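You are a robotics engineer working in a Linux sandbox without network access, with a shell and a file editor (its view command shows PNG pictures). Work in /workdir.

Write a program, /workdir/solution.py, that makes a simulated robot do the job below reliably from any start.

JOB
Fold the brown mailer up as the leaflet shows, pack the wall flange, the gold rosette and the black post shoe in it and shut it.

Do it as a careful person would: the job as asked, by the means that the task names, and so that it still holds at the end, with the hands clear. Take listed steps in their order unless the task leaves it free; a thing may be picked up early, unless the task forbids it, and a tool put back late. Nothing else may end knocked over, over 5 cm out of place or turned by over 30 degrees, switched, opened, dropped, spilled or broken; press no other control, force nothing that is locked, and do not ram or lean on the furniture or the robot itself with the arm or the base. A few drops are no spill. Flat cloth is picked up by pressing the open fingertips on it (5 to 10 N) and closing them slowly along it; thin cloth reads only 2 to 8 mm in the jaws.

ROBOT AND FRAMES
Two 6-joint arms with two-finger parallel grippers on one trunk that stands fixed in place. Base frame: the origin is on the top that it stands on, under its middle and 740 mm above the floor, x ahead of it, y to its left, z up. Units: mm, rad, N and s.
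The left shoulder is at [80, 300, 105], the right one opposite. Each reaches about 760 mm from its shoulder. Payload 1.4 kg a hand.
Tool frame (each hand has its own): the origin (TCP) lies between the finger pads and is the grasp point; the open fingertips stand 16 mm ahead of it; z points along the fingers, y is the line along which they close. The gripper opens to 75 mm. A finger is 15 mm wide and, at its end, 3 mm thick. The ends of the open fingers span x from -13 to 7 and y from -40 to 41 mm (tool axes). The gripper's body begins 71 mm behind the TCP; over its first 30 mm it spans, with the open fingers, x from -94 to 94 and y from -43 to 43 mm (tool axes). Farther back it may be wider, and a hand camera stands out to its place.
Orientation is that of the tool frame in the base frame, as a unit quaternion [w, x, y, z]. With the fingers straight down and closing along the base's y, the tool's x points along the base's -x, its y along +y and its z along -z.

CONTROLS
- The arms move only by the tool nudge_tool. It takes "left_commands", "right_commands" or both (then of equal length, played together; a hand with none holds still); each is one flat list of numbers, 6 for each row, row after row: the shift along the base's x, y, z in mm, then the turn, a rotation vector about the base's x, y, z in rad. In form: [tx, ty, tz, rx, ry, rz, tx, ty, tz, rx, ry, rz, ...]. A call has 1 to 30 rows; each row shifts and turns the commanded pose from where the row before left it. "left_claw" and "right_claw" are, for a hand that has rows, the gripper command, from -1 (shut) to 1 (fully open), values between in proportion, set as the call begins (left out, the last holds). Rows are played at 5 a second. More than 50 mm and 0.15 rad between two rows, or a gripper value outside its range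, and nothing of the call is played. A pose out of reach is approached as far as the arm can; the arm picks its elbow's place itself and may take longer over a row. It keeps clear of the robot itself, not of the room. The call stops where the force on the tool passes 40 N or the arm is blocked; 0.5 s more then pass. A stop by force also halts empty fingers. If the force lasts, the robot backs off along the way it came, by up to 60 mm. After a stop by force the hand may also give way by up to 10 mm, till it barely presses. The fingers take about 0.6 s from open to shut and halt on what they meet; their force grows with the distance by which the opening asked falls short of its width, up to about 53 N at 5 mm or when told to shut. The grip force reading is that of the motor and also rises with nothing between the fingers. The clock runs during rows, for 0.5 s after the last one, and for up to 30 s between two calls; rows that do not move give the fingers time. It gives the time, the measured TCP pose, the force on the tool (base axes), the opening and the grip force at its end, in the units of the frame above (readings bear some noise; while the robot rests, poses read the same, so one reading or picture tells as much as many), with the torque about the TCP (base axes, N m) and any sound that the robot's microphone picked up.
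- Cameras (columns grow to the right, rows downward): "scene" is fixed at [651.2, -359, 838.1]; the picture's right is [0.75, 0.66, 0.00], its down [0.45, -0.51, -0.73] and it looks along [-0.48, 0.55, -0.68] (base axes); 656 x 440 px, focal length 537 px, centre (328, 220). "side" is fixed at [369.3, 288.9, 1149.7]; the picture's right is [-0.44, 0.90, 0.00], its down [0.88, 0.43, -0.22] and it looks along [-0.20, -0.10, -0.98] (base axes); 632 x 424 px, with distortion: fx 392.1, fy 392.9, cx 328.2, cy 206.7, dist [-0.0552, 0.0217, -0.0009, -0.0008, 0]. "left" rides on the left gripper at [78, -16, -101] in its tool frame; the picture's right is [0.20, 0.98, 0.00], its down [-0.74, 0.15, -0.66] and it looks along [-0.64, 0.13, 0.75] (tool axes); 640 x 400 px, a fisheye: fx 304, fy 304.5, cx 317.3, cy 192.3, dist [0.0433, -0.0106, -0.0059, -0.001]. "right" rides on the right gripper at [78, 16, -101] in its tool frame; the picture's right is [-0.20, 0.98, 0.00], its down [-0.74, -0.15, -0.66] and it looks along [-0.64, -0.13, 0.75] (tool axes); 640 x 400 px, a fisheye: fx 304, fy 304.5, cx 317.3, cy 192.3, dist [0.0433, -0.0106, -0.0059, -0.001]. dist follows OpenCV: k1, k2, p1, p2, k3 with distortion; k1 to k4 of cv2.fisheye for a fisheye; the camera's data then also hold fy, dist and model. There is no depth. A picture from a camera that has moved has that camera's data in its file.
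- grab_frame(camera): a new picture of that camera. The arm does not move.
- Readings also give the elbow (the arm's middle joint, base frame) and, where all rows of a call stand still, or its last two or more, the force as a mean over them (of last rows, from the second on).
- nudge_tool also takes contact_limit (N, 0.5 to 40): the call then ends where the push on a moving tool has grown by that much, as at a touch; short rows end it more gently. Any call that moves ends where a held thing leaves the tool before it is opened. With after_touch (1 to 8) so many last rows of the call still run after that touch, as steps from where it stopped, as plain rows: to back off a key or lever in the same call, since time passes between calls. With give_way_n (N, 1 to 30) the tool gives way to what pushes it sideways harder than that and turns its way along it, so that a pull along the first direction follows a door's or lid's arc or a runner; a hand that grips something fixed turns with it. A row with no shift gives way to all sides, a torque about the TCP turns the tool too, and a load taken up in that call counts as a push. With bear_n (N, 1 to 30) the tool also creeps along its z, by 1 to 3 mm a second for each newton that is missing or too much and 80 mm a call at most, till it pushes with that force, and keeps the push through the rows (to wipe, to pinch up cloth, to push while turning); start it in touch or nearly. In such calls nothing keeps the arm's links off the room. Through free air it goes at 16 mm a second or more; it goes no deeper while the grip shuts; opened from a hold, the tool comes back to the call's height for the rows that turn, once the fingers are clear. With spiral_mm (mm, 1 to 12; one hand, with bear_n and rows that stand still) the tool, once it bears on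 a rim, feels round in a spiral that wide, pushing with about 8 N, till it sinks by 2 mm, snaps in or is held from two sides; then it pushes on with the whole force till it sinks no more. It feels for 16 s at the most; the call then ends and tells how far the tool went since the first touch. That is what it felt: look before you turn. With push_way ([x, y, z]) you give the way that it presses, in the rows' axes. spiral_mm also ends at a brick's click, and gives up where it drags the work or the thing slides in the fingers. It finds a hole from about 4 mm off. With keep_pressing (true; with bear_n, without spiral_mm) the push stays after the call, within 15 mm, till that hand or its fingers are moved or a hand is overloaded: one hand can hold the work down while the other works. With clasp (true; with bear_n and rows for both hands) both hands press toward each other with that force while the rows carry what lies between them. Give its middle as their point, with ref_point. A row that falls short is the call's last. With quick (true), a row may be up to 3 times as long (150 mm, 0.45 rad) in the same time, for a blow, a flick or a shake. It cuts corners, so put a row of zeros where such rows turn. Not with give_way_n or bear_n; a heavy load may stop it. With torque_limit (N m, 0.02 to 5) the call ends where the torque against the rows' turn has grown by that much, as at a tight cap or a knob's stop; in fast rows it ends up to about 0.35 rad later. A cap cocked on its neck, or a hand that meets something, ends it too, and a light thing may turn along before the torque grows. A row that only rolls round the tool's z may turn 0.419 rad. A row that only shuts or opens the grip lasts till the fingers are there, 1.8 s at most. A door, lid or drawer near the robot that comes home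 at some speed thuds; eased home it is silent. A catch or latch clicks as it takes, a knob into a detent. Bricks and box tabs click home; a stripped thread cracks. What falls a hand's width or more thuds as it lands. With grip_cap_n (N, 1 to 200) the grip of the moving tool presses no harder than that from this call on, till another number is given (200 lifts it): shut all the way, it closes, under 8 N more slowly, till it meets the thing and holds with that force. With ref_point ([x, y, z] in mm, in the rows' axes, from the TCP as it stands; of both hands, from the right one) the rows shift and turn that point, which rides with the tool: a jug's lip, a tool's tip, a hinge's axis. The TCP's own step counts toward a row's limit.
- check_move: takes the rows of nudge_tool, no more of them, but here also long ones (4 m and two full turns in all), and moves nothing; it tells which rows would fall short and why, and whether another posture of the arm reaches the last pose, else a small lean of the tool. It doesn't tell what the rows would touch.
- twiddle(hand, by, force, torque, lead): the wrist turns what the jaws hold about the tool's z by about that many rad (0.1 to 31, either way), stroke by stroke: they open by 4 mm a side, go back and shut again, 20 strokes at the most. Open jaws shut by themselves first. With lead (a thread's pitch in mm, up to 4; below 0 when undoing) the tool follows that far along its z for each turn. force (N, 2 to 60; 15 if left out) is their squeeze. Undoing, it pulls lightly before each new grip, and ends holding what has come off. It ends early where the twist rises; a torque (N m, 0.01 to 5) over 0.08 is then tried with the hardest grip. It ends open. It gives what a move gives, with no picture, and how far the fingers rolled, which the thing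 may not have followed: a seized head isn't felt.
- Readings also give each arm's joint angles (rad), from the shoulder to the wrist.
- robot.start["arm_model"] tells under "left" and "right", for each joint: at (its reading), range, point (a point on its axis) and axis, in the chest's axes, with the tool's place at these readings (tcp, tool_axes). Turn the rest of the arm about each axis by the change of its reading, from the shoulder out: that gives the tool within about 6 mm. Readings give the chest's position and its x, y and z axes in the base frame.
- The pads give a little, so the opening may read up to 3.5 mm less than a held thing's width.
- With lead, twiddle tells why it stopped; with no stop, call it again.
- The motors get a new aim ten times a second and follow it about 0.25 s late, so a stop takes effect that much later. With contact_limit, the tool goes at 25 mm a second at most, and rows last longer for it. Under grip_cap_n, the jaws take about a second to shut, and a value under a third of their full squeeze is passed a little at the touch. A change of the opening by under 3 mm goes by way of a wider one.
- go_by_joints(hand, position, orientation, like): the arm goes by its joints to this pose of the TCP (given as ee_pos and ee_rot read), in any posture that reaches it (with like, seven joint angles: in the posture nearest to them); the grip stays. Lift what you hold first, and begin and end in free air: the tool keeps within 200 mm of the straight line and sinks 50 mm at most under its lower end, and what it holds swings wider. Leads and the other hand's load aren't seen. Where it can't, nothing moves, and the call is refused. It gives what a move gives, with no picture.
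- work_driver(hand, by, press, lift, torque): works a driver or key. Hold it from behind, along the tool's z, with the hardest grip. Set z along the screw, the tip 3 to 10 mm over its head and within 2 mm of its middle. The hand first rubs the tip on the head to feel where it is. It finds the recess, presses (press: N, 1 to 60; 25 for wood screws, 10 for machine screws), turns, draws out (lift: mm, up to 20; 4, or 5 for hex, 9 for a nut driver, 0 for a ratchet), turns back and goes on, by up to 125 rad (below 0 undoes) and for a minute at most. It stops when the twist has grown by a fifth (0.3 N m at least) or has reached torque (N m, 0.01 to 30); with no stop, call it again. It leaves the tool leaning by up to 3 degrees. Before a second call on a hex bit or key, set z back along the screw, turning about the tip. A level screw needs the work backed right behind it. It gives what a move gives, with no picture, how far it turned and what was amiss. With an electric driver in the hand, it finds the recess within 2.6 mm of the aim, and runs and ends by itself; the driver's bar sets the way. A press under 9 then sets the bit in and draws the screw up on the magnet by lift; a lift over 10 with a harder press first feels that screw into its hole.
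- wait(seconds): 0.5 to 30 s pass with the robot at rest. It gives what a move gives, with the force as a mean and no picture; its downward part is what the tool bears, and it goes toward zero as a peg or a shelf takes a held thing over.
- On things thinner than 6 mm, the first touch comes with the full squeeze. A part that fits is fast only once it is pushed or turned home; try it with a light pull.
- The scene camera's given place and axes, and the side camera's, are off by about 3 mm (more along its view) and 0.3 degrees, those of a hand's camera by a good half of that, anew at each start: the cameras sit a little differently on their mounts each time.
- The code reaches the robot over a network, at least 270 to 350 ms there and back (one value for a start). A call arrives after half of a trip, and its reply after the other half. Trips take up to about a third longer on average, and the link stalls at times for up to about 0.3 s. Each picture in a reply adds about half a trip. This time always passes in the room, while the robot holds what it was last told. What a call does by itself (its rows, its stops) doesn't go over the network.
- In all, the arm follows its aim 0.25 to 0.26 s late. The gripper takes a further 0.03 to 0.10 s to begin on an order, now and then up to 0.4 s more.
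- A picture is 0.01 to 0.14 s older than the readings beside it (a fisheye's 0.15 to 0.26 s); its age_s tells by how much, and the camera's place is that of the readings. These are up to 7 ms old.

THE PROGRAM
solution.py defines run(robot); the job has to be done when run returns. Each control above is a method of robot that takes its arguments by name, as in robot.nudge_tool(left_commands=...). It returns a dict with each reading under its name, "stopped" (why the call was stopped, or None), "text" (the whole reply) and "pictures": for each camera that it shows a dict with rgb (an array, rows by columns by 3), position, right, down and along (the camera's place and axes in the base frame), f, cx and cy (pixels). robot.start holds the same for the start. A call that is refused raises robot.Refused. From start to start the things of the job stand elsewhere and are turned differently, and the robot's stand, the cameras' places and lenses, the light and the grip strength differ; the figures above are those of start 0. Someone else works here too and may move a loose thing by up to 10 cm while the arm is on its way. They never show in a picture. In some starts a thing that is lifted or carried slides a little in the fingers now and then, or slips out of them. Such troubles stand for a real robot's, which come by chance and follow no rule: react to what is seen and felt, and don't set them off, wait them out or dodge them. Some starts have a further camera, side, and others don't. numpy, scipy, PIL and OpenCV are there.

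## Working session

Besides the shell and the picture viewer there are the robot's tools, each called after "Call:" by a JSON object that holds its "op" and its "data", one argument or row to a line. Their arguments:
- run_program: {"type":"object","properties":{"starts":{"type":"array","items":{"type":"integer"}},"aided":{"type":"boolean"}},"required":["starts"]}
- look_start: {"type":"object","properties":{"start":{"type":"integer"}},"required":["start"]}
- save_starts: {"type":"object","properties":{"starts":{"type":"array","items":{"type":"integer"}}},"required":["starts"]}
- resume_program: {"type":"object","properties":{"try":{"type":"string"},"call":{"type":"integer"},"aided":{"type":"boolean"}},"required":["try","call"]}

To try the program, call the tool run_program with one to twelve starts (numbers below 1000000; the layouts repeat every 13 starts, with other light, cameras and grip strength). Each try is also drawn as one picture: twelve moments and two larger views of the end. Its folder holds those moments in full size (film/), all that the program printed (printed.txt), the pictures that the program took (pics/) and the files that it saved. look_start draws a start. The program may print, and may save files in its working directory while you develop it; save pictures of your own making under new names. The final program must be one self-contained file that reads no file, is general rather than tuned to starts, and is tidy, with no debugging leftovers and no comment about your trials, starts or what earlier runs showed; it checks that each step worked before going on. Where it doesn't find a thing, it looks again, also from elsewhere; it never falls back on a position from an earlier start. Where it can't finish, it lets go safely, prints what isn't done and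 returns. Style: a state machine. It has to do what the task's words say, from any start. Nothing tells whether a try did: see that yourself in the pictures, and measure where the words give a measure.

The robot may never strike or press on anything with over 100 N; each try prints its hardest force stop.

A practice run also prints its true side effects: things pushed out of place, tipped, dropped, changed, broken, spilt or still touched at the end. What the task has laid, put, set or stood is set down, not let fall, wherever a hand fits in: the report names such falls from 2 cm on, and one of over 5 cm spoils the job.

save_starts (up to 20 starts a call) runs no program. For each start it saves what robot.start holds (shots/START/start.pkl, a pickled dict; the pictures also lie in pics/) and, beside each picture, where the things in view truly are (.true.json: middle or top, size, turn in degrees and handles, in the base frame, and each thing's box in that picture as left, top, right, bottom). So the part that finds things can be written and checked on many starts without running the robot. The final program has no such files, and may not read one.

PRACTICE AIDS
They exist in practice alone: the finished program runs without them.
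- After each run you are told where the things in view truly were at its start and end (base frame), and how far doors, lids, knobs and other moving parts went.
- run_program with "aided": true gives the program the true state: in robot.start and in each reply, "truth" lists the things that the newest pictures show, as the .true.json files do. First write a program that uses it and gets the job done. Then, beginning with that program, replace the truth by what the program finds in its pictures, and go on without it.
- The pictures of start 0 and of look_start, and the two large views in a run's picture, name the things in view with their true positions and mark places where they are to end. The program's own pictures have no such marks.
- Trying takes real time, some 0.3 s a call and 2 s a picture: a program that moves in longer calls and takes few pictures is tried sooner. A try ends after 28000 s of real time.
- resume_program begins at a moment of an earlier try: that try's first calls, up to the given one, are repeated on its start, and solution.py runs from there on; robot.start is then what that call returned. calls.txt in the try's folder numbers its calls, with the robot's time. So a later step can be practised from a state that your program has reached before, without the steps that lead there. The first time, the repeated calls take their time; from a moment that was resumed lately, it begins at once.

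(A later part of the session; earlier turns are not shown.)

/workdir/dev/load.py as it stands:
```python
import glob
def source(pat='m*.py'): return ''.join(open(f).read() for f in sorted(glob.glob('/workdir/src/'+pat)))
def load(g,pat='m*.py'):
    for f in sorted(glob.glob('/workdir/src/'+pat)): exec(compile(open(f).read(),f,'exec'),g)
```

```bash
cd /workdir; cat src/m5_body.py dev/h.py
```

```text
# -------------------------------------------------------------------------------------- motion

@dataclass
class Push:
    """A pose to be kept while the hand pushes with a force, at a point given in its own axes."""
    pose: np.ndarray
    force: np.ndarray
    at: tuple = (0, 0, 0)


class Body:
    """Moves the arms through true poses and keeps their readings."""

    def __init__(self, robot, world):
        self.robot = robot
        self.arms = {hand: Arm(hand) for hand in HANDS}
        self.planner = Planner(self.arms, world)
        self.reply = None
        self.clicks = 0
        self.read(robot.start)
        for arm in self.arms.values():
            arm.aim = arm.q

    def read(self, reply):
        self.reply = reply
        self.clicks += str(reply.get("heard")).count("click")
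        for hand, arm in self.arms.items():
            w, x, y, z = reply[hand + "_ee_rot"]
            tcp = frame(Rotation.from_quat([x, y, z, w]).as_matrix(), reply[hand + "_ee_pos"])
            arm.q = backward(hand, tcp @ TCP_TO_TIPS)[0]
            arm.opening = reply[hand + "_gripper_width"]
            arm.force = np.array(reply[hand + "_ft_force"])

    def wait(self, seconds):
        self.read(self.robot.wait(seconds=seconds))

    def aim_for(self, hand, target):
        """The soft joints push as hard as their aim lies beyond where they are."""
        pose = target.pose if isinstance(target, Push) else target
        q, margin = self.arms[hand].solve(pose)
        if margin < -4:
            raise Setback("a pose is out of reach")
        if isinstance(target, Push):
            links = self.arms[hand].links(q)
            q = q + joint_torques(links, target.force, carry(pose, np.array([target.at]))[0]) / STIFFNESS
        return np.clip(q, JOINT_LOW + 0.003, JOINT_HIGH - 0.003)

    def play(self, aims, openings=None, step=45.0, **options):
        """Take the arms through lists of joint angles; tells whether they got through.

        The controller also stops where something leaves the fingers; unless they are loaded, that is no reason to."""
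        count = max(len(path) for path in aims.values())
        paths = {h: np.array([self.arms[h].aim, *path] + [path[-1]] * (count - len(path))) for h, path in aims.items()}
        rows = {h: [path[0]] for h, path in paths.items()}
        for i in range(count):
            for parts in itertools.count(1):
                legs = {h: along(path[i], path[i + 1], np.arange(parts + 1) / parts) for h, path in paths.items()}
                steps = np.vstack([self.commands(h, leg) for h, leg in legs.items()])
                if norm(steps[:, :3]).max() < step and norm(steps[:, 3:]).max() < 0.14 * min(1, 0.3 + step / 45):
                    break
            for h, leg in legs.items():
                rows[h] += list(leg[1:])
        for first in range(0, len(rows[next(iter(rows))]) - 1, 30):
            call = dict(options)
            for h, path in rows.items():
                part = np.array(path[first:first + 31])
                call[h + "_commands"] = self.commands(h, part).ravel().tolist()
                self.arms[h].aim = part[-1]
                if openings and h in openings:
                    call[h + "_claw"] = float(np.clip(openings[h] / 37.5 - 1, -1, 1))
            self.read(self.robot.nudge_tool(**call))
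            stopped = self.reply["stopped"]
            if stopped:
                row = re.search(r"row (\d+)", stopped)
                rest = {h: [arm.aim] for h, arm in self.arms.items() if norm(arm.aim - arm.q) > 0.03}
                for arm in self.arms.values():
                    arm.aim = arm.q
                if any(self.arms[h].loaded for h in aims) or "left the tool" not in stopped or not row:
                    return False
                rest.update({h: path[min(first + int(row[1]), len(path) - 1):] for h, path in rows.items()})
                return self.play(rest, None, step, **options)
            if any("out of reach" in key for key in self.reply):
                return False
        return True

    @staticmethod
    def commands(hand, q):
        tcp = forward(hand, q).pose @ inverse(TCP_TO_TIPS)
        spin = rotvec(tcp[1:, :3, :3] @ np.swapaxes(tcp[:-1, :3, :3], 1, 2))
        return np.hstack([np.diff(tcp[:, :3, 3], axis=0), spin])

    def move_both(self, targets, openings=None, **options):
        aims = {hand: [self.aim_for(hand, t) for t in path] for hand, path in targets.items()}
        if not self.play(aims, openings, **options):
            raise Setback("a move was stopped")

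    def move(self, hand, *targets, opening=None, **options):
        self.move_both({hand: targets}, None if opening is None else {hand: opening}, **options)

    def grip(self, openings, force=60):
        """Set the fingers of the hands named and give them time; returns nothing, the arms hold the openings."""
        self.play({hand: [self.arms[hand].aim] * 3 for hand in openings}, openings, grip_cap_n=force)

    def squeeze(self, hand, force=60):
        """Shut the fingers on what is between them, and once more if the motor does not take up the force."""
        self.grip({hand: 0}, force)
        if self.reply[hand + "_grip_force"] < 0.6 * min(force, 45):
            self.grip({hand: self.arms[hand].opening + 4}, force)
            self.grip({hand: 0}, force)

    def touch_down(self, hand, pose):
        """Lower the fingertips lightly onto what is expected at pose; returns how much higher they came to rest."""
        self.move(hand, raised(pose, 8), raised(pose, -7), step=12)
        return self.arms[hand].pose[2, 3] - pose[2, 3] - 0.5

    def travel(self, hand, pose, opening=None):
        """Go round whatever is in the way to a pose in free air."""
        arm, goal = self.arms[hand], self.aim_for(hand, pose)
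        if not self.play({hand: self.planner.route(hand, goal)}, None if opening is None else {hand: opening}):
            raise Setback("the arm was stopped on its way")
        if np.abs(arm.q - goal).max() > 0.022:       # an earlier stop has shifted the aim
            arm.aim = arm.q
            self.play({hand: [goal]})

    def can_reach(self, hand, targets):
        """Asks the controller whether it would take the arm through these targets."""
        aims = np.array([self.arms[hand].aim] + [self.aim_for(hand, target) for target in targets])
        return "fall short" not in self.robot.check_move(**{hand + "_commands": self.commands(hand, aims).ravel().tolist()})["text"]

    def park(self, hand):
        heading = vec(cos(28), SIGN[hand] * sin(28), 0)
        rest = hand_at(vec(60, 300 * SIGN[hand], 150) + 300 * heading, EZ, -heading, 25)
        if norm(self.arms[hand].pose[:3, 3] - rest[:3, 3]) > 40:
            self.travel(hand, rest)
"""dev harness: truth-based looks, logging"""
import sys,os,pickle,glob,time,traceback
sys.path.insert(0,'/workdir/dev')
from load import load
load(globals())
np.set_printoptions(precision=1,suppress=True,linewidth=200)
LOG=open('log.txt','w')
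def log(*a): print(*a,file=LOG,flush=True)
NAMES={'front wall':'front','back wall':'back','lid':'lid','tuck flap':'tuck'}
for w,s in (('left',-1),('right',1)):
    for a,b in (('front ear','front ear'),('back ear','back ear'),('outer wall','outer'),('wall top','top'),('inner wall','inner'),('lid wing','wing')): NAMES[w+' '+a]=(b,s)
def short(n): return n if isinstance(n,str) else ('R' if n[1]>0 else 'L')+{'front ear':'Fe','back ear':'Be','outer':'o','top':'t','inner':'i','wing':'w'}[n[0]]
def fmt(a,seen=None): return ' '.join(f"{short(n)}={v:.0f}{'' if seen is None or n in seen else '?'}" for n,v in a.items() if abs(v)>1)
class Spy:
    def __init__(s,r): s.r=r; s.n=0; s.start=dict(r.start); s.Refused=r.Refused; s.shots=[]; s.tag=''; s.last=r.start
    def __getattr__(s,n):
        def f(**k):
            r=getattr(s.r,n)(**k); s.n+=1; s.text=r['text']
            if 'left_ee_pos' in r: s.last=r
            if n=='nudge_tool':
                ex={a:str(b)[:200] for a,b in r.items() if b and('out of reach' in a or a=='stopped' or 'sound' in a or 'heard' in a)}
                c=s.job.body.clicks; s.job.body.read(r); s.job.body.clicks=c; log(s.n,*[s.job.tips(h) for h in HANDS if h+'_commands' in k],ex or '')
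            if n=='grab_frame':
                c=k['camera']; p=r['pictures'][c]
                pickle.dump(dict(cam=c,tag=s.tag,pic=p,truth=r.get('truth'),read={a:b for a,b in s.last.items() if a not in('pictures','truth','text')}),open(f'p{s.n:03d}.pkl','wb'))
                cv2.imwrite(f's{s.n:03d}_{c}_{s.tag}.png',p['rgb'][:,:,::-1])
            return r
        return f
class Dev:
    def __init__(s,robot):
        s.robot=Spy(robot); s.robot.job=s; s.world=World(); s.truth={}; s.busy={}
        s.start=int(os.getcwd().split('start')[-1].split('_')[0]); resumed='arm_model' not in robot.start
        if 'left_ee_pos' not in s.robot.start: s.robot.start=s.robot.wait(seconds=.5)
        s.body=Body(s.robot,s.world); s.planner=s.body.planner
        for h,x in pickle.load(open(f'/workdir/dev/cal{s.start}.pkl','rb')).items(): s.body.arms[h].offsets=x
        s.note(robot.start.get('truth') or []); s.world.free_x=(-190,700)
        for f in glob.glob(f'/workdir/shots/{s.start}/pics/*.true.json'):
            import json
            for t in json.load(open(f))['things']:
                if t['name']=='leaflet' and t['centre'][0]>0: s.world.free_x=(-400,436)
                if t['name'] in PARTS and t['name'] not in s.world.parts: s.world.parts[t['name']]=vec(*t['centre'][:2],15)
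                if t['name']=='gold rosette': s.world.board=on_table([*t['centre'][:2],t['yaw']])
    def tips(s,h):
        a=s.body.arms[h]; B=np.eye(4) if s.world.place is None else s.world.pose; P=inverse(B)@a.pose; t=carry(P,np.array([[0,a.opening/2,0],[0,-a.opening/2,0]]))
        f=lambda v,d=0:','.join(f'{x:.{d}f}' for x in v)
        return f"{h[0].upper()} ({f(t[0,:2])},{t[0,2]:.1f})({f(t[1,:2])},{t[1,2]:.1f}) up({f(-P[:3,2],2)}) F({f(B[:3,:3].T@a.force)}) w{a.opening:.1f} g{s.body.reply.get(h+'_grip_force',0):.0f}"
    def note(s,T):
        seen=set()
        for t in T:
            s.truth[t['name']]=t; n=NAMES.get(t['name'].replace('brown mailer ',''))
            if n: s.world.angles[n]=t['now']; seen.add(n)
            if n and kind(n)=='back ear' and s.truth.get('brown mailer',{}).get('tilt',0)<2 and 'back' not in seen and s.world.place is not None:
                a=n[1]*-1*np.array(t['axis'])@s.world.pose[:3,:3]; s.world.angles['back']=np.degrees(np.arctan2(a[2],a[1])); seen.add('back')
            if t['name'] in PARTS: s.world.parts[t['name']]=vec(*t['centre'][:2],t['foot_top_z'][0])
            if t['name']=='brown mailer': s.world.place=vec(*t['centre'][:2],t['yaw']); seen.add('base')
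        return seen
    def look(s,tag='',cams=('side','scene'),keep=False):
        s.robot.tag=tag; seen=set(); old=(None if s.world.place is None else s.world.place.copy(),dict(s.world.angles))
        for c in cams: seen|=s.note(s.robot.grab_frame(camera=c)['truth'])
        A={n:v for n,v in s.world.angles.items() if not(is_locked(s.world.angles,1) and is_locked(s.world.angles,-1)) or kind(n) in('front','back','lid','tuck','wing')}
        log('   STATE',s.robot.n,tag,s.world.place,'tilt',s.truth['brown mailer']['tilt'],'' if 'base' in seen else 'OLD',fmt(A,seen))
        if keep: s.world.place=old[0]; s.world.angles.update(old[1])
    def peek(s,h): s.look('p',s.peeks or (h,),keep=True)
    peeks=None
    def confirm(s,h): s.look('c',(h,))
    def choose(s,roles,tag=''):
        t=time.time(); sc,ch=s.planner.rate(roles,s.world.place[None])
        if ch[0] is None: raise Setback(('no way',tag,[max(w.merit for w in r) for r in roles]))
        log('   WAY',tag,sc.round(1),desc(ch[0]),f'{time.time()-t:.1f}s')
        return ch[0]
    def parts(s): log('   PARTS',[(n[:6],carry(inverse(s.world.pose),p[None])[0].round(),s.truth[n]['tilt']) for n,p in s.world.parts.items() if n in s.truth])
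    def err(s,h,pose):
        e=s.body.arms[h].pose; log('   err',h,s.world.pose[:3,:3].T@(e[:3,3]-pose[:3,3]),s.world.pose[:3,:3].T@np.degrees(rotvec(e[:3,:3]@pose[:3,:3].T)))
def guarded(f):
    def run(robot):
        j=Dev(robot)
        try: f(j)
        except Exception as e:
            log('STOP',repr(e),[(os.path.basename(x.filename),x.lineno) for x in traceback.extract_tb(e.__traceback__)]); j.look('stop')
    return run

def desc(ch): return ' | '.join(f'{w.hand} m{w.merit:.0f} '+' '.join(short(v) if k=='name' else f'{k}={v:.0f}' for k,v in w.how.items() if k=='name' or np.isscalar(v) and k not in('opening','approach','thickness','span','part'))+f' {w.poses[1][:3,3].round()}' for w in ch)
def arrange(j,make):
    w,p=j.world,j.planner
    for n in range(5):
        t=time.time(); v,st,ch,legs=p.choose(make(w),n<3)
        if st is None: raise Setback('no way')
        if not legs: break
        log('   MOVE',st.name,'to',legs[-1][1][-1],round(v,1),f'{time.time()-t:.0f}s')
        for way,path in legs:
            log('   leg',way.hand,way.how.get('name'),len(path),path[0],path[-1]); attempt(j,lambda j,way:slide(j,way,path),way); j.look('moved',(way.hand,'side'))
            d=w.place-path[-1]
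            if norm(vec(d[0],d[1],2*wrap(d[2])))>25: break
    for h in HANDS:
        if h!=ch[-1].hand: j.body.park(h)
    log('   WAY',st.name,round(v,1),desc(ch),f'{time.time()-t:.0f}s'); return st,ch
def attempt(j,f,*a):
    j.busy={}
    try: f(j,*a)
    except Setback as e:
        log('   SETBACK',e,j.robot.text[:170] if 'reach' in str(e) else ''); w=list(j.busy.values())[-1]; j.planner.shunned.append((w.hand,j.world.pose@w.poses[-1])); j.bad=getattr(j,'bad',0)+1
        if j.bad>4: raise GiveUp('setbacks')
        for h in list(j.busy)[::-1]:
            j.body.grip({h:max(30,j.body.arms[h].opening+10)}); j.body.play({h:[j.body.arms[h].aim+j.body.aim_for(h,backed(j.body.arms[h].pose,45))-j.body.arms[h].q]})
def advance(j,make,until=None,n=30):
    names=[]
    for k in range(n):
        S=make(j.world)
        if not S or S[0].name==until: break
        names.append(str(sorted(x.name for x in S))+str(len(S)))
        if names[-5:].count(names[-1])>4 or abs(j.truth["brown mailer"]["tilt"])>8: raise GiveUp("no progress")
        st,ch=arrange(j,make); attempt(j,st.run,*ch); j.look('f',[x.hand for x in ch]+['side','scene'])
def goto(j,target):
    w,p=j.world,j.planner; target=vec(*target)
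    for k in range(2):
        d=w.place-target; d[2]=wrap(d[2])
        if np.abs(d*(1,1,2)).max()<10: return
        F=Floor(p,sliding_holds(w)); D=F.grid-target; D[...,2]=wrap(D[...,2]); D=norm(D*(1,.6,2)); c=np.unravel_index((D+.05*F.effort).argmin(),F.effort.shape)
        if D[c]>25: raise GiveUp(('no path',F.grid[c]))
        legs=F.legs(c) or [(j.choose([sliding_holds(w)])[0],w.place[None].copy())]
        legs[-1]=(legs[-1][0],np.vstack([legs[-1][1],target]))
        for way,path in legs:
            log('   leg',way.hand,way.how.get('name'),len(path),path[0],path[-1]); attempt(j,lambda j,way:slide(j,way,path),way); j.look('moved',(way.hand,'side'))
def do(j,step):
    ch=j.choose(step.roles,step.name)
    for h in HANDS:
        if h not in [c.hand for c in ch]: j.body.park(h)
    attempt(j,step.run,*ch); j.look('f',[x.hand for x in ch]+['side','scene'])

def tray(w):
    w.angles.update({'front':87,'back':84}); w.angles.update({(p,s):90 for p in ('outer','top','inner','front ear','back ear') for s in (1,-1)})
```

```bash
cd /workdir; sed -n 1,300p src/m6_ops.py
```

```text
# ------------------------------------------------------------------------------- folding steps

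LID_STATION = (130, 0, -90)         # where the back wall is best raised
MAIN_STATION = (225, 0, -90)        # and where both hands reach all of the mailer
UPRIGHT = 93.0      # where a long wall stops, with its ears on the base
FLAP_LENGTH = {"front": 70.5, "back ear": 52.0, "front ear": 52.0, "inner": 69.0}
FLAP_SPOTS = {"front": (-78, -45, 45, 78), "back ear": (0,), "inner": (0,)}     # along the hinge


def kind(name):
    return name if isinstance(name, str) else name[0]


def backed(pose, distance):
    """The hand drawn back along its fingers."""
    return pose @ shift((0, 0, -distance))


def raised(pose, height):
    return shift(height * EZ) @ pose


def flap_angle(angles, name):
    """The slope of a flap that lies on the table; an inner wall hangs on three creases."""
    if kind(name) == "inner":
        return sum(angles[part, name[1]] for part in ("outer", "top", "inner"))
    return angles[name]


def approach(job, way, opening):
    """Take the hand to where a stroke begins and look at the mailer once more from there."""
    job.busy[way.hand] = way
    job.body.travel(way.hand, job.world.pose @ way.poses[0], opening)
    job.confirm(way.hand)
    poses = job.world.pose @ way.poses
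    if not job.body.can_reach(way.hand, [Push(pose, -press * EZ) for pose, press in zip(poses, way.how.get("press", [0] * 30))]):
        raise Setback("the stroke is out of reach")
    return poses


def prise_step(world, name):
    """One fingertip presses on the crease, the other nips the flap's edge, and the hand rolls over."""
    panel, span = PANELS[name], FLAP_LENGTH[kind(name)] * cos(flap_angle(world.angles, name))
    opening = min(75.0, span + 10)
    inset = max(opening - span - 5, 1)
    ways = []
    for hand, spot, side, tilt, roll in itertools.product(HANDS, FLAP_SPOTS[kind(name)], (1, -1), (0, 15, 30), (46, 40, 34)):
        pivot = panel.hinge + spot * panel.axis - inset * panel.out + CARD / 2 * EZ
        level = hand_at(pivot + opening / 2 * panel.out, EZ, side * panel.axis, tilt)
        keys = [(raised(level, 45), opening, world.angles)]
        keys += [(turn(panel.axis, a, pivot) @ level, opening, world.having({name: world.angles[name] + a})) for a in (0, roll)]
        ways.append(stroke(hand, keys, (name, panel.parent, "base"), (46 - roll) / 2 + tilt / 8, press=(0, 25, 25),
                           name=name, level=level, pivot=pivot, opening=opening, span=span, roll=roll))
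    return Step(f"prise up the {kind(name)}", prise, [ways], [world.having({name: a}) for a in (20, 50)],
                -12 * (flap_angle(world.angles, name) > 12))


def prise(job, way):
    name, level, pivot, opening, span = (way.how[key] for key in ("name", "level", "pivot", "opening", "span"))
    approach(job, way, opening)
    body, arm, box, panel, hand = job.body, job.body.arms[way.hand], job.world.pose, PANELS[name], way.hand
    inward = -np.sign(level[:3, 1] @ panel.out)
    force = -25 * EZ - 2 * box[:3, :3] @ panel.out
    down = turn(panel.axis, -2.2, pivot) @ level
    down = raised(down, body.touch_down(hand, box @ down))
    body.move(hand, Push(box @ down, force, 0.45 * inward * opening * EY), step=12)
    down = shift((span / 2 - 2 - (down[:3, 3] - panel.hinge) @ panel.out) * panel.out) @ down
    body.move(hand, *[Push(box @ down, force, 0.45 * inward * span * EY)] * 4, opening=span - 4, grip_cap_n=25)
    body.grip({hand: 0}, 16)
    if arm.opening < span - 12:
        body.move(hand, box @ down, box @ raised(down, 30), opening=opening)
        raise Setback("the fingertip missed the flap's edge")
    pivot = down[:3, 3] - span / 2 * panel.out
    rolled = [box @ turn(panel.axis, a, pivot) @ down for a in np.linspace(6, way.how["roll"] + 2, 8)]
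    body.play({hand: [body.aim_for(hand, Push(pose, share * force, inward * span / 2 * EY))
                      for pose, share in zip(rolled, np.linspace(1, 0.55, 8))]})
    body.wait(4)
    body.move(hand, *[Push(rolled[-1], -12 * EZ, inward * span / 2 * EY)] * 2, rolled[-1], opening=span + 10, grip_cap_n=60)
    body.move(hand, backed(rolled[-1], 15), raised(backed(rolled[-1], 30), 25))
    job.world.angles[name] = set_after(job.world.angles[name] + way.how["roll"])


def hold_on(name, point, heading, side):
    """The hand on the flat blank with a point of a panel between its pads and its wrist off along heading."""
    panel = PANELS[name]
    up = cos(heading) * panel.out + sin(heading) * panel.axis
    return hand_at(panel.hinge + point[0] * panel.out + point[1] * panel.axis, up, side * np.cross(up, EZ))


def clasping(hand, name, hold, states, opening=24.0, approach=45.0, touched=(), penalty=0.0, **how):
    """A stroke in which the hand takes a panel between its pads and leads it through these hinge angles."""
    poses = [unfold(angles)[name] @ hold for angles in states]
    keys = [(backed(poses[0], approach), opening, states[0]), (poses[0], opening, states[0])]
    keys += [(pose, 3.0, angles) for pose, angles in zip(poses[1:], states[1:])]
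    return stroke(hand, keys, (name, *touched), penalty, name=name, hold=hold, opening=opening, approach=approach, **how)


def flap_holds(name, overlap):
    """Ways to hold a flap that stands up from the table, with how far the hand is tilted."""
    depth = FLAP_LENGTH[kind(name)] - overlap
    return [(hold_on(name, (depth, spot), 0, side) @ turn(EY, -tilt), tilt)
            for spot in FLAP_SPOTS[kind(name)] for side in (1, -1) for tilt in (0, 15, 30)]


def crease_step(world, name, rest):
    """Take a raised flap between the pads and bend it so far that it springs back to rest, or part of that way."""
    panel, length, slope = PANELS[name], FLAP_LENGTH[kind(name)], world.angles[name]
    ways = []
    for (askew, penalty), part in itertools.product(((0, 0), (14, 0), (26, 0), (36, 3), (45, 10)), (False, True)):
        first, last = slope + askew, 108 if part else held_for(rest)
        overlap = min(26, (length * sin(slope) - 6) / sin(first))
        if not 42 < first < 100 or overlap < 8 or (part and slope > 52):
            continue
        opening = overlap * np.tan(np.radians(askew)) + 19
        edge = [length * (cos(a) * panel.out + sin(a) * EZ) for a in (slope, first)]
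        inward = cos(first) * EZ - sin(first) * panel.out
        offset = shift(edge[0] - edge[1] + (opening / 2 - 9) * inward)
        states = [world.having({name: a}) for a in (first, (first + last) / 2, last)]
        for hand, (hold, tilt) in itertools.product(HANDS, flap_holds(name, overlap)):
            poses = [unfold(angles)[name] @ hold for angles in states]
            keys = [(backed(offset @ poses[0], 40), opening, world.angles), (offset @ poses[0], opening, world.angles)]
            keys += [(pose, CARD, angles) for pose, angles in zip(poses, states)]
            ways.append(stroke(hand, keys, (name,), penalty + 7 * part + tilt / 8, name=name, hold=hold,
                               opening=opening, first=first, last=last))
    return Step(f"fold the {kind(name)}", crease, [ways], [world.having({name: a}) for a in (slope, 60, 100, 140)], 2)


def crease(job, way):
    body, world, hand = job.body, job.world, way.hand
    name, hold, last = way.how["name"], way.how["hold"], way.how["last"]
    astride, goal = approach(job, way, way.how["opening"])[1:3]
    body.move(hand, astride, step=20)
    body.grip({hand: 0}, 15)
    body.move(hand, *blend(astride, goal, 4), opening=0, grip_cap_n=60)
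    check_pads(job, hand, CARD)
    world.angles[name] = way.how["first"]
    lead(job, hand, name, hold, {name: last}, press=8 if name == "front" else 3.5)
    body.wait(5)
    lead(job, hand, name, hold, {name: set_after(last)})
    let_go(job, hand)


def pinch(job, hand, thickness, force=60):
    """Close the pads, lightly at first."""
    job.body.grip({hand: 0}, 15)
    job.body.squeeze(hand, force)
    check_pads(job, hand, thickness)


def check_pads(job, hand, thickness):
    if abs(job.body.arms[hand].opening + 0.7 - thickness) > 1.0 + thickness / 6:
        let_go(job, hand, 25 + thickness)
        raise Setback("the card is not between the pads")


def lead(job, hand, name, hold, goal, press=0.0, **options):
    """Lead the held panel to other hinge angles."""
    world = job.world
    steps = int(max(abs(goal[k] - world.angles[k]) for k in goal) // 8) + 1
    states = [world.having({k: world.angles[k] + (a - world.angles[k]) * (i + 1) / steps for k, a in goal.items()})
              for i in range(steps)]
    job.body.move(hand, *[Push(world.pose @ unfold(a)[name] @ hold, -press * EZ) for a in states], **options)
    world.angles.update(goal)


def let_go(job, hand, opening=26.0, distance=45.0):
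    body = job.body
    body.grip({hand: opening})
    pose = body.arms[hand].pose
    body.move(hand, backed(pose, distance / 2), backed(pose, distance))


# ------------------------------------------------------------------------ holding and sliding

def is_locked(angles, s):
    return angles["outer", s] > 80 and angles["top", s] + angles["inner", s] > 170


def wall_holds(world, s, **how):
    """Ways to take a finished side wall, three layers thick, from above."""
    ways = []
    for hand, y, camera, tilt in itertools.product(HANDS, (-15, 10), (-EY, EY), (0, 20, 35, 50)):
        pose = hand_at(vec(s * 95, y, 44), EZ, camera, tilt * -camera[1])
        keys = [(backed(pose, 45), 36, world.angles), (pose, 36, world.angles)]
        touched = [(part, s) for part in ("outer", "top", "inner", "front ear", "back ear")]
        ways.append(stroke(hand, keys, touched, tilt / 20, opening=36.0, thickness=10.0, **how))
    return ways


def sliding_holds(world):
    """Ways to take hold of something that stands up from the mailer, to slide it by.

    A flap is held a little farther folded than it stands, since any bending back takes set out of its crease."""
    angles, ways = world.angles, []
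    for s in (1, -1):
        if is_locked(angles, s):
            ways += wall_holds(world, s)
    if ways:
        return ways
    for name in ["front"] + [("back ear", s) for s in (1, -1) if angles["back"] < 8]:
        if 55 < angles[name] < 105:
            ways += [clasping(hand, name, hold, [world.having({name: angles[name] + 4})], penalty=tilt / 8, thickness=CARD)
                     for hand in HANDS for hold, tilt in flap_holds(name, 26)]
    return ways


def take_hold(job, way):
    """Close the pads on an upright wall; returns the hand's pose in the mailer's axes."""
    body, world, hand = job.body, job.world, way.hand
    hold = approach(job, way, way.how["opening"])[-1]
    body.move(hand, hold, step=20)
    pinch(job, hand, way.how["thickness"], 40)
    pose = body.arms[hand].pose
    world.place[:2] += ((pose - hold)[:3, 3] @ hold[:3, 1]) * hold[:2, 1]
    return way.poses[-1]


def slide(job, way, path):
    """Slide the mailer through the places of a path."""
    job.body.park(OTHER[way.hand])
    hold = take_hold(job, way)
    path = path.copy()
    path[:, 2] = np.unwrap(path[:, 2], period=360)
    path[1:-1] = (path[:-2] + 2 * path[1:-1] + path[2:]) / 4
    job.body.move(way.hand, *[Push(on_table(place) @ hold, -0.5 * EZ) for place in path[1:]], step=18)
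    job.world.place = (path[-1] + (0, 0, wrap(path[-1, 2]) - path[-1, 2]))
    let_go(job, way.hand, way.how["opening"])


def pressing_ways(world, s):
    """Ways to pin the blank to the table with the open fingertips, on the flap of one side."""
    spots = [(("outer", s), 140)] + [(("inner", s), x) for x in (185, 215)]
    ways = []
    for hand, (name, x), heading, tilt in itertools.product(HANDS, spots, range(0, 360, 45), (0, 25)):
        if unfold(world.angles)[name][2, 2] > cos(4):
            pose = hand_at(vec(s * x, 0, CARD), EZ, vec(cos(heading), sin(heading), 0), tilt)
            keys = [(raised(pose, 60), 50, world.angles), (pose, 50, world.angles)]
            ways.append(stroke(hand, keys, [(part, s) for part in ("outer", "top", "inner")], tilt / 8, press=(0, 18)))
    return ways


def press_down(job, way):
    pose = approach(job, way, 50)[1]
    job.body.move(way.hand, Push(raised(pose, job.body.touch_down(way.hand, pose)), -18 * EZ), step=15)


def lift_off(job, way):
    pose = job.body.arms[way.hand].pose
    job.body.move(way.hand, pose, raised(pose, 15), raised(pose, 60), step=20)


# --------------------------------------------------------------------------- ears and back wall

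def front_ear_step(world, s, rest):
    """Take a front ear from above and swing it in, all the way or, where the wrist runs out, part of it."""
    name, ways = ("front ear", s), []
    first = world.angles[name]
    for hand, side, tilt, last in itertools.product(HANDS, (1, -1), (0, 8, 15, 30), (80, 100, held_for(rest))):
        part = last < 120
        if not (part and first > 25):
            hold = hold_on(name, (34, s * 10), s * (90 - tilt), side)
            states = [world.having({name: a}) for a in np.linspace(first, last, 5)]
            ways.append(clasping(hand, name, hold, states, penalty=5 * part + 2 * (last < 90), last=last, thickness=CARD))
    sweep = [world.having({name: a}) for a in (first, 45, 90)]
    return Step("fold in a front ear", fold_front_ear, [ways, pressing_ways(world, -s)], sweep, 2 * (first > 25))


def clasp(job, way):
    """Close the pads on a panel as it stands; returns the hold in the panel's axes."""
    job.body.move(way.hand, approach(job, way, way.how["opening"])[1], step=20)
    pinch(job, way.hand, CARD)
    return way.how["hold"]


def fold_front_ear(job, way, holder):
    name, last = way.how["name"], way.how["last"]
    press_down(job, holder)
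    hold = clasp(job, way)
    lead(job, way.hand, name, hold, {name: last})
    job.body.wait(5)
    lead(job, way.hand, name, hold, {name: set_after(last)})
    let_go(job, way.hand)
    lift_off(job, holder)


def back_wall_ways(world, sides, swings, spots, press):
    """Take a folded back ear from above. The hand swings the wall up by it until it leans clear of the lid;
    from there, pressing the ear down levers the wall upright while the ear turns between the pads.

    A spot on the ear is given by how far it is out from the wall and up from the wall's crease."""
    ways, first = [], world.angles["back"]
    for hand, s, side, lean, swing, (out, up) in itertools.product(HANDS, sides, (1, -1), (38, 44, 52), swings, spots):
        name, middle = ("back ear", s), min(first + swing, UPRIGHT)

        def key(back, leaning):
            angles = world.having({name: 90, "back": back})
            return unfold(angles)[name] @ backed(hold_on(name, (out, s * (29.5 - up)), s * (leaning - back), side), -10), CARD, angles
```

```bash
cd /workdir; sed -n 300,560p src/m6_ops.py; cat solution.py; cat lg.sh last.sh; cat dev/t24.py
```

```text
        keys = [key(back, lean - middle + back) for back in np.linspace(first, middle, 3)]
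        keys += [key(back, lean) for back in np.linspace(middle, UPRIGHT, 3)[1:]]
        keys[:1] = [(backed(keys[0][0], away), 24, keys[0][2]) for away in (50, 0)]
        if out * sin(middle) - up * cos(middle) > 13:
            ways.append(stroke(hand, keys, (name,), (UPRIGHT - middle) / 10, press=[0, 0, 8, 8, press, press], name=name,
                               hold=inverse(unfold(keys[-1][2])[name]) @ keys[-1][0], opening=24.0, lean=lean, swing=swing, up=up))
    return ways


def back_wall_step(world):
    sweep = [world.having({"back": a}) for a in (8, 30, 92)]
    return Step("raise the back wall", raise_back_wall, [back_wall_ways(world, (1, -1), (50, 60, 70), ((42, 24), (41, 35), (38, 46)), 14)], sweep)


def swing_back_wall(job, way):
    body, hand = job.body, way.hand
    clasp(job, way)
    poses = job.world.pose @ way.poses
    legs = [[Push(pose, -press * EZ) for pose in blend(a, b, 3)] for a, b, press in zip(poses[1:], poses[2:], way.how["press"][2:])]
    body.move(hand, *legs[0], *legs[1])
    body.grip({hand: 0}, 16)
    body.move(hand, *legs[2], *legs[3], legs[3][-1], step=15)
    job.world.angles.update({way.how["name"]: 90, "back": UPRIGHT})


def raise_back_wall(job, way):
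    """The mailer would tip over backwards if the wall were left much lower than this leaves it."""
    swing_back_wall(job, way)
    job.body.wait(7)
    job.body.squeeze(way.hand)
    lead(job, way.hand, way.how["name"], way.how["hold"], {"back": 47}, press=2)
    let_go(job, way.hand)


# ---------------------------------------------------------------------------------- side walls

def side_hand(s, x, z, lean, tilt, opening):
    """The hand across a side wall with its inner fingertip at x, z; it leans out and tilts to the front."""
    up, across = vec(s * sin(lean), 0, cos(lean)), vec(s * cos(lean), 0, -sin(lean))
    return hand_at(vec(s * x, np.interp(x, (160, 220), (16, 38)), z) + opening / 2 * across, up, -EY, tilt)


def roll_in_step(world, s):
    """Scoop the flap up with shut fingers, open them across it and fold the inner wall down between them;
    then squeeze its tabs over the base and press them into their slots with the palm."""
    upright, tilt = world.having({"back": 87}), 40
    scoop = world.angles["outer", s] < 25
    ways = []
    for hand, low, high, early in itertools.product(HANDS, (45, 30), (45, 35, 25), (0, 15, 30) if scoop else (0,)):
        # (x, z, lean, tilt, opening) of the hand; (outer wall, inner wall's slope) that go with it
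        course = [((268, 50, low, early, 0), (0, 20)), ((252, 6, low, early, 0), (0, 20)),
                  ((233, 7, low, early, 0), (0, 20)), ((222, 42, low, early, 0), (4, 42)),
                  ((199, 78, (low + high) / 2, (early + tilt) / 2, 0), (17, 62)), ((162, 99, high, tilt, 0), (40, 86)),
                  ((118, 108, high, tilt, 68), (66, 108))]
        if not scoop:
            course = [((x, z, high, tilt, 75), (55, 160)) for x, z in ((140, 135), (118, 100))]
        course += [((82, 98, high, tilt, 68), (89, 128)), ((52, 72, 26, tilt, 62), (89, 185)),
                   ((58, 40, 17, tilt, 50), (89, 222)), ((73, 28, 8, tilt, 30), (89, 245)), ((90, 27, 0, tilt, 9), (90, 270))]
        keys = [(side_hand(s, *at), at[4], {**upright, ("outer", s): outer, ("top", s): (slope - outer) / 2, ("inner", s): (slope - outer) / 2})
                for at, (outer, slope) in course]
        keys.append((backed(keys[-1][0], 70), 30, keys[-1][2]))
        touched = [(part, s) for part in ("outer", "top", "inner", "front ear", "back ear")]
        ways.append(stroke(hand, keys, touched, (90 - low - high) / 6, s=s, openings=[key[1] for key in keys]))
    holds = wall_holds(world, -s) if is_locked(world.angles, -s) else back_wall_ways(world, (-s,), (90,), ((36, 50), (33, 55)), 8)
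    return Step("roll in a side wall", roll_in, [ways, holds], [{**upright, ("outer", s): a} for a in (15, 45)])


def roll_in(job, way, holder):
    """The long walls must stand within a few degrees of upright: else their ears hold the wall's top up."""
    body, world, hand, s, openings = job.body, job.world, way.hand, way.how["s"], way.how["openings"]
    if "name" in holder.how:
        lead(job, holder.hand, holder.how["name"], clasp(job, holder), {"back": 88.5}, press=6)
    else:
        hold_down(job, holder)
    poses = approach(job, way, openings[0])
    legs = zip(openings[1:], [blend(a, b, 4) for a, b in zip(poses, poses[1:-1])])
    for opening, alike in itertools.groupby(legs, key=lambda leg: leg[0]):
        body.move(hand, *[pose for _, leg in alike for pose in leg], opening=opening * (opening > 10), step=20, grip_cap_n=60)
    astride, clicks = poses[-2], body.clicks
    for _ in range(4):
        if body.arms[hand].opening > 10.5:
            body.grip({hand: body.arms[hand].opening + 4})
            body.grip({hand: 0})
    pressing = body.aim_for(hand, Push(raised(astride, -9), -27 * EZ, (13, 0, -87)))
    for _ in range(4):
        if body.clicks < clicks + 2:
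            body.move(hand, *[raised(astride, -2)] * 3, opening=15)
            body.grip({hand: 0}, 12)
            body.play({hand: [pressing] * 5}, step=10)
            body.grip({hand: 14})
    body.move(hand, raised(astride, -9), astride, poses[-1], opening=30)
    if body.clicks == clicks and "name" in holder.how:
        lead(job, holder.hand, holder.how["name"], holder.how["hold"], {"back": 47}, press=2)
    release(job, holder)
    if body.clicks == clicks:
        world.angles.update({("outer", s): 52.0, ("top", s): 40.0, ("inner", s): 70.0})
        raise Setback("the tabs did not click home")
    world.angles.update({(part, s): 90.0 for part in ("outer", "top", "inner")}, back=86.0)


def hold_down(job, holder):
    job.body.move(holder.hand, Push(job.world.pose @ take_hold(job, holder), -10 * EZ))


def release(job, holder):
    """Take the load off a holding hand before it lets go."""
    job.body.move(holder.hand, job.body.arms[holder.hand].pose)
    let_go(job, holder.hand, holder.how["opening"])


def folding_steps(world):
    """The steps that may come next in making the tray."""
    angles, steps = world.angles, []
    flaps = [name for name in ("front", ("back ear", 1), ("back ear", -1)) if angles[name] < 85 and angles["back"] < 20]
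    for name in flaps:
        onward = dict(outcome=world.having({name: 88.0}), station=LID_STATION)
        if angles[name] < 42:
            steps.append(replace(prise_step(world, name), **onward))
        if angles[name] > 12:
            steps.append(replace(crease_step(world, name, 93 if name == "front" else 91), **onward))
    if "front" in flaps and sliding_holds(world):
        steps = [step for step in steps if step.outcome["front"] > 80]
    if not steps and angles["back"] < 30:
        steps.append(back_wall_step(world))
    steps = steps or ([front_ear_step(world, s, 90) for s in (1, -1) if angles["front ear", s] < 80]
                      + [prise_step(world, ("inner", s)) for s in (1, -1) if flap_angle(angles, ("inner", s)) < 12
                         and angles["front ear", -s] >= 80])
    return steps or [roll_in_step(world, s) for s in (1, -1) if not is_locked(angles, s)]


# ------------------------------------------------------------------------------------- packing

@dataclass
class Part:
    width: float
    height: float
    berth: tuple        # where it goes in the mailer, if it is not there yet


PARTS = {"wall flange": Part(54, 17, (43, 21)), "gold rosette": Part(50, 17, (-44, 22)), "black post shoe": Part(48, 16, (0, -15))}


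def round_part(heading, tilt):
    """The hand round a part that stands on the origin."""
    return hand_at(vec(0, 0, 2.5 + 7.5 * sin(abs(tilt))), EZ, vec(cos(heading), sin(heading), 0), tilt)


def pick_ways(world, name, tilt):
    """Ways to take a part from where it lies; their poses are given in the base frame."""
    ways = []
    for hand, heading in itertools.product(HANDS, range(0, 360, 15)):
        pose = shift(world.parts[name]) @ round_part(heading, tilt)
        centres, radii = hand_spheres(hand, 75)
        centres = carry(pose, centres)
        gaps = [cylinder_gap(centres, at, PARTS[other].width / 2, at[2] + PARTS[other].height) - radii
                for other, at in world.parts.items() if other != name]
        gap = min(np.min(gaps, initial=AMPLE), card_gap(world.angles, carry(inverse(world.pose), centres), radii))
        ways.append(Stroke(hand, np.array([raised(pose, 55), pose]), min(AMPLE, 8 + gap), dict(part=name)))
    return ways


def pack_step(planner, name):
    """Beside a side wall the hand leans inwards to fit, and the part comes down on its inner edge first."""
    world, part, ways = planner.world, PARTS[name], []
    x, y = part.berth
    leaning = shift((x, y, CARD)) @ turn(EY, -15 * np.sign(x), (-np.sign(x) * part.width / 2, 0, 0))
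    for tilt in 29 + 0.62 * y + np.arange(-9, 4, 3):
        picks = pick_ways(world, name, tilt)
        hands = [hand for hand in HANDS if planner.rate([[pick for pick in picks if pick.hand == hand]], np.zeros((1, 3)))[0][0] > 5]
        for hand, skew in itertools.product(hands, (-8, 0, 8)):
            pose = leaning @ round_part(skew - 90, tilt)
            keys = [(raised(pose, height), part.width + 6, world.angles) for height in (85, 40, 0)]
            ways.append(stroke(hand, keys, ("base",), part=name, tilt=tilt))
    return Step(f"pack the {name}", pack, [ways], [world.angles])


def pack(job, way):
    body, world, hand, name = job.body, job.world, way.hand, way.how["part"]
    arm, width = body.arms[hand], PARTS[name].width
    picks = [pick for pick in pick_ways(world, name, way.how["tilt"]) if pick.hand == hand]
    over, around = body.planner.rate([picks], np.zeros((1, 3)))[1][0][0].poses
    job.busy[hand] = way
    body.travel(hand, over, 75)
    job.confirm(hand)
    body.move(hand, raised(around, 20), around, around, step=20)
    body.grip({hand: 0}, 30)
    if abs(arm.opening + 1 - width) > 5:
        body.move(hand, around, around, over, opening=75)
        raise Setback(f"the {name} is not between the pads")
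    arm.loaded = True
    body.move(hand, raised(around, 10), over, step=20)
    body.wait(1)
    poses = approach(job, way, None)
    body.move(hand, poses[1], raised(poses[2], 8), step=25)
    body.move(hand, poses[2], raised(poses[2], -3), step=6)
    arm.loaded = False
    body.grip({hand: width + 6})
    job.peek(hand)
    body.move(hand, raised(poses[2], 10), poses[1], poses[0], step=25)


# ------------------------------------------------------------------------------------ shutting

def touching(axes, angles, name, spot, across=(-3, 3)):
    """The hand, turned like axes, with a fingertip's corner on a spot of a panel's outer face."""
    panel, pose = PANELS[name], unfold(angles)[name]
    point = carry(pose, np.array([panel.hinge + spot[0] * panel.out + spot[1] * panel.axis - CARD / 2 * EZ]))[0]
    corners = np.array([(x, y, 0) for x in (-7.5, 7.5) for y in across]) @ axes.T
    weights = np.exp(corners @ pose[:3, 2])
    return frame(axes, point - weights @ corners / weights.sum())


def tuck_step(world, last=104):
    """Take the tuck flap by its side and fold it over."""
    ways = []
    states = [world.having({"tuck": a}) for a in np.linspace(world.angles["tuck"], last, 5)]
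    for hand, s, side, heading, lid in itertools.product(HANDS, (1, -1), (1, -1), (70, 80, 90), (0, -8)):
        hold = hold_on("tuck", (32, s * 56), s * heading, side)
        course = states[:1] + [{**angles, "lid": angles["lid"] + lid} for angles in states[1:]]
        ways.append(clasping(hand, "tuck", hold, course, penalty=-lid / 2, last=last, heading=heading, lid=course[-1]["lid"]))
    return Step("fold the tuck flap", fold_tuck, [ways], states)


def fold_tuck(job, way):
    hold, last, lid = clasp(job, way), way.how["last"], job.world.angles["lid"]
    lead(job, way.hand, "tuck", hold, {"tuck": last, "lid": way.how["lid"]}, press=4)
    job.peek(way.hand)
    job.body.wait(4)
    lead(job, way.hand, "tuck", hold, {"tuck": set_after(last), "lid": lid}, press=2)
    let_go(job, way.hand)


def wing_step(world, s, rest):
    """While one hand holds the tray, the other pushes a wing round with its shut fingertips."""
    name, ways = ("wing", s), []
    course = np.linspace(world.angles[name], held_for(rest), 7)
    states = [world.having({name: wing}) for wing in course]
    for hand, lean, first, last in itertools.product(HANDS, (40, 52, 64), (-4, 4), (30, 45)):
        axes = [side_hand(s, 0, 0, lean, tilt, 0)[:3, :3] for tilt in np.interp(course, (30, 150), (first, last))]
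        poses = [touching(turned, angles, name, (48, s * 2)) for turned, angles in zip(axes, states)]
        out = -unfold(states[0])[name][:3, 2]
        keys = [(backed(shift(14 * out) @ poses[0], 45), 0, states[0]), (shift(14 * out) @ poses[0], 0, states[0])]
        keys += zip(poses, [0] * 7, states)
        ways.append(stroke(hand, keys, (name,), name=name, lean=lean, first=first, last=last, course=course))
    return Step("fold in a wing", fold_wing, [ways, wall_holds(world, -s)], states)


def fold_wing(job, way, holder):
    body, hand, course = job.body, way.hand, way.how["course"]
    hold_down(job, holder)
    poses = approach(job, way, 0)
    body.move(hand, *poses[1:5], step=14)
    job.peek(hand)
    body.move(hand, *poses[5:], step=14)
    body.wait(4)
    job.peek(hand)
    back = [pose for pose, wing in zip(poses[2:], course) if wing > 70][::-1]
    body.move(hand, *back, backed(back[-1], 50), step=20)
    job.world.angles[way.how["name"]] = set_after(course[-1])
    release(job, holder)
import sys; sys.path.insert(0,'/workdir/dev')
from h import *
@guarded
def run(j):
    j.look('a',('side','scene')); j.peeks=('side','scene')
    w=j.world; tray(w)
    do(j,tuck_step(w,98))
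    for s in (1,-1): do(j,wing_step(w,s,91))
    j.body.park(LEFT);j.body.park(RIGHT)
    j.look('parked')
W=${W:-170} /workdir/last.sh | sed -E 's/ [A-Za-z]+=[-0-9]+\?//g; s/ up\(([^)]*)\)/ u(\1)/; s/0\.([0-9][0-9])/.\1/g'; date
#!/bin/bash
# usage: last.sh [cols scale glob]
d=$(ls -d /workdir/runs/* | tail -1); echo $d
sed -E "s, R\[[^]]*\] F\[[^]]*\] w75 $,," $d/log.txt > /tmp/l.txt; cut -c1-${W:-260} /tmp/l.txt | sed -e 's/the force on the tool changed by as much.*/touch/' | grep -E "${G:-.}"
[ -n "$1" ] && python3 /workdir/mont.py /workdir/v/a.png $1 $2 $d/s${3:-??_*}.png
from bd import *
w,p=mk(12); tray(w); w.place=vec(225,0,-90)
def wing_pose(s,ang,spot,heading,side):
    n=('wing',s); wd,d=spot
    return unfold(ang)[n]@hold_on(n,(wd,s*(65.5-d)),-s*heading,side)
for place in ((225,0,-90),(260,0,-90)):
  print(place)
  for s,hand in ((1,RIGHT),):
    for side in (1,-1):
      for spot in ((36,62),):
        for heading in (0,20,40,60,75,90):
            row=[]
            for wa,la in ((0,0),(45,0),(90,0),(90,20),(90,45),(90,60),(120,0),(145,0)):
                A=w.having({('wing',1):wa,('wing',-1):min(wa,90),'lid':la}); P=wing_pose(s,A,spot,heading,side)
                k=stroke(hand,[(P,3,A)],(('wing',s),)); m=p.margins(k,vec(*place)[None])[0][0]; row.append(f'{m:4.0f}/{k.merit:3.0f}')
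            P=wing_pose(s,w.angles,spot,heading,side)
            print(side,f'{heading:3d}',*row,P[:3,3].round(),'cam',P[:3,0].round(1))
print('tuck from side')
for s,hand in ((1,RIGHT),):
  for la in (0,25,45):
    for side in (1,-1):
      for heading in (90,70,50,110):
        row=[]
        for ta in (0,35,70,105,140):
            A=w.having({'tuck':ta,'lid':la}); P=unfold(A)['tuck']@hold_on('tuck',(35,s*58),s*heading,side)
            k=stroke(hand,[(P,3,A)],('tuck',)); m=p.margins(k,vec(225,0,-90)[None])[0][0]; row.append(f'{m:4.0f}/{k.merit:3.0f}')
        print(la,side,f'{heading:3d}',*row,P[:3,3].round())
```

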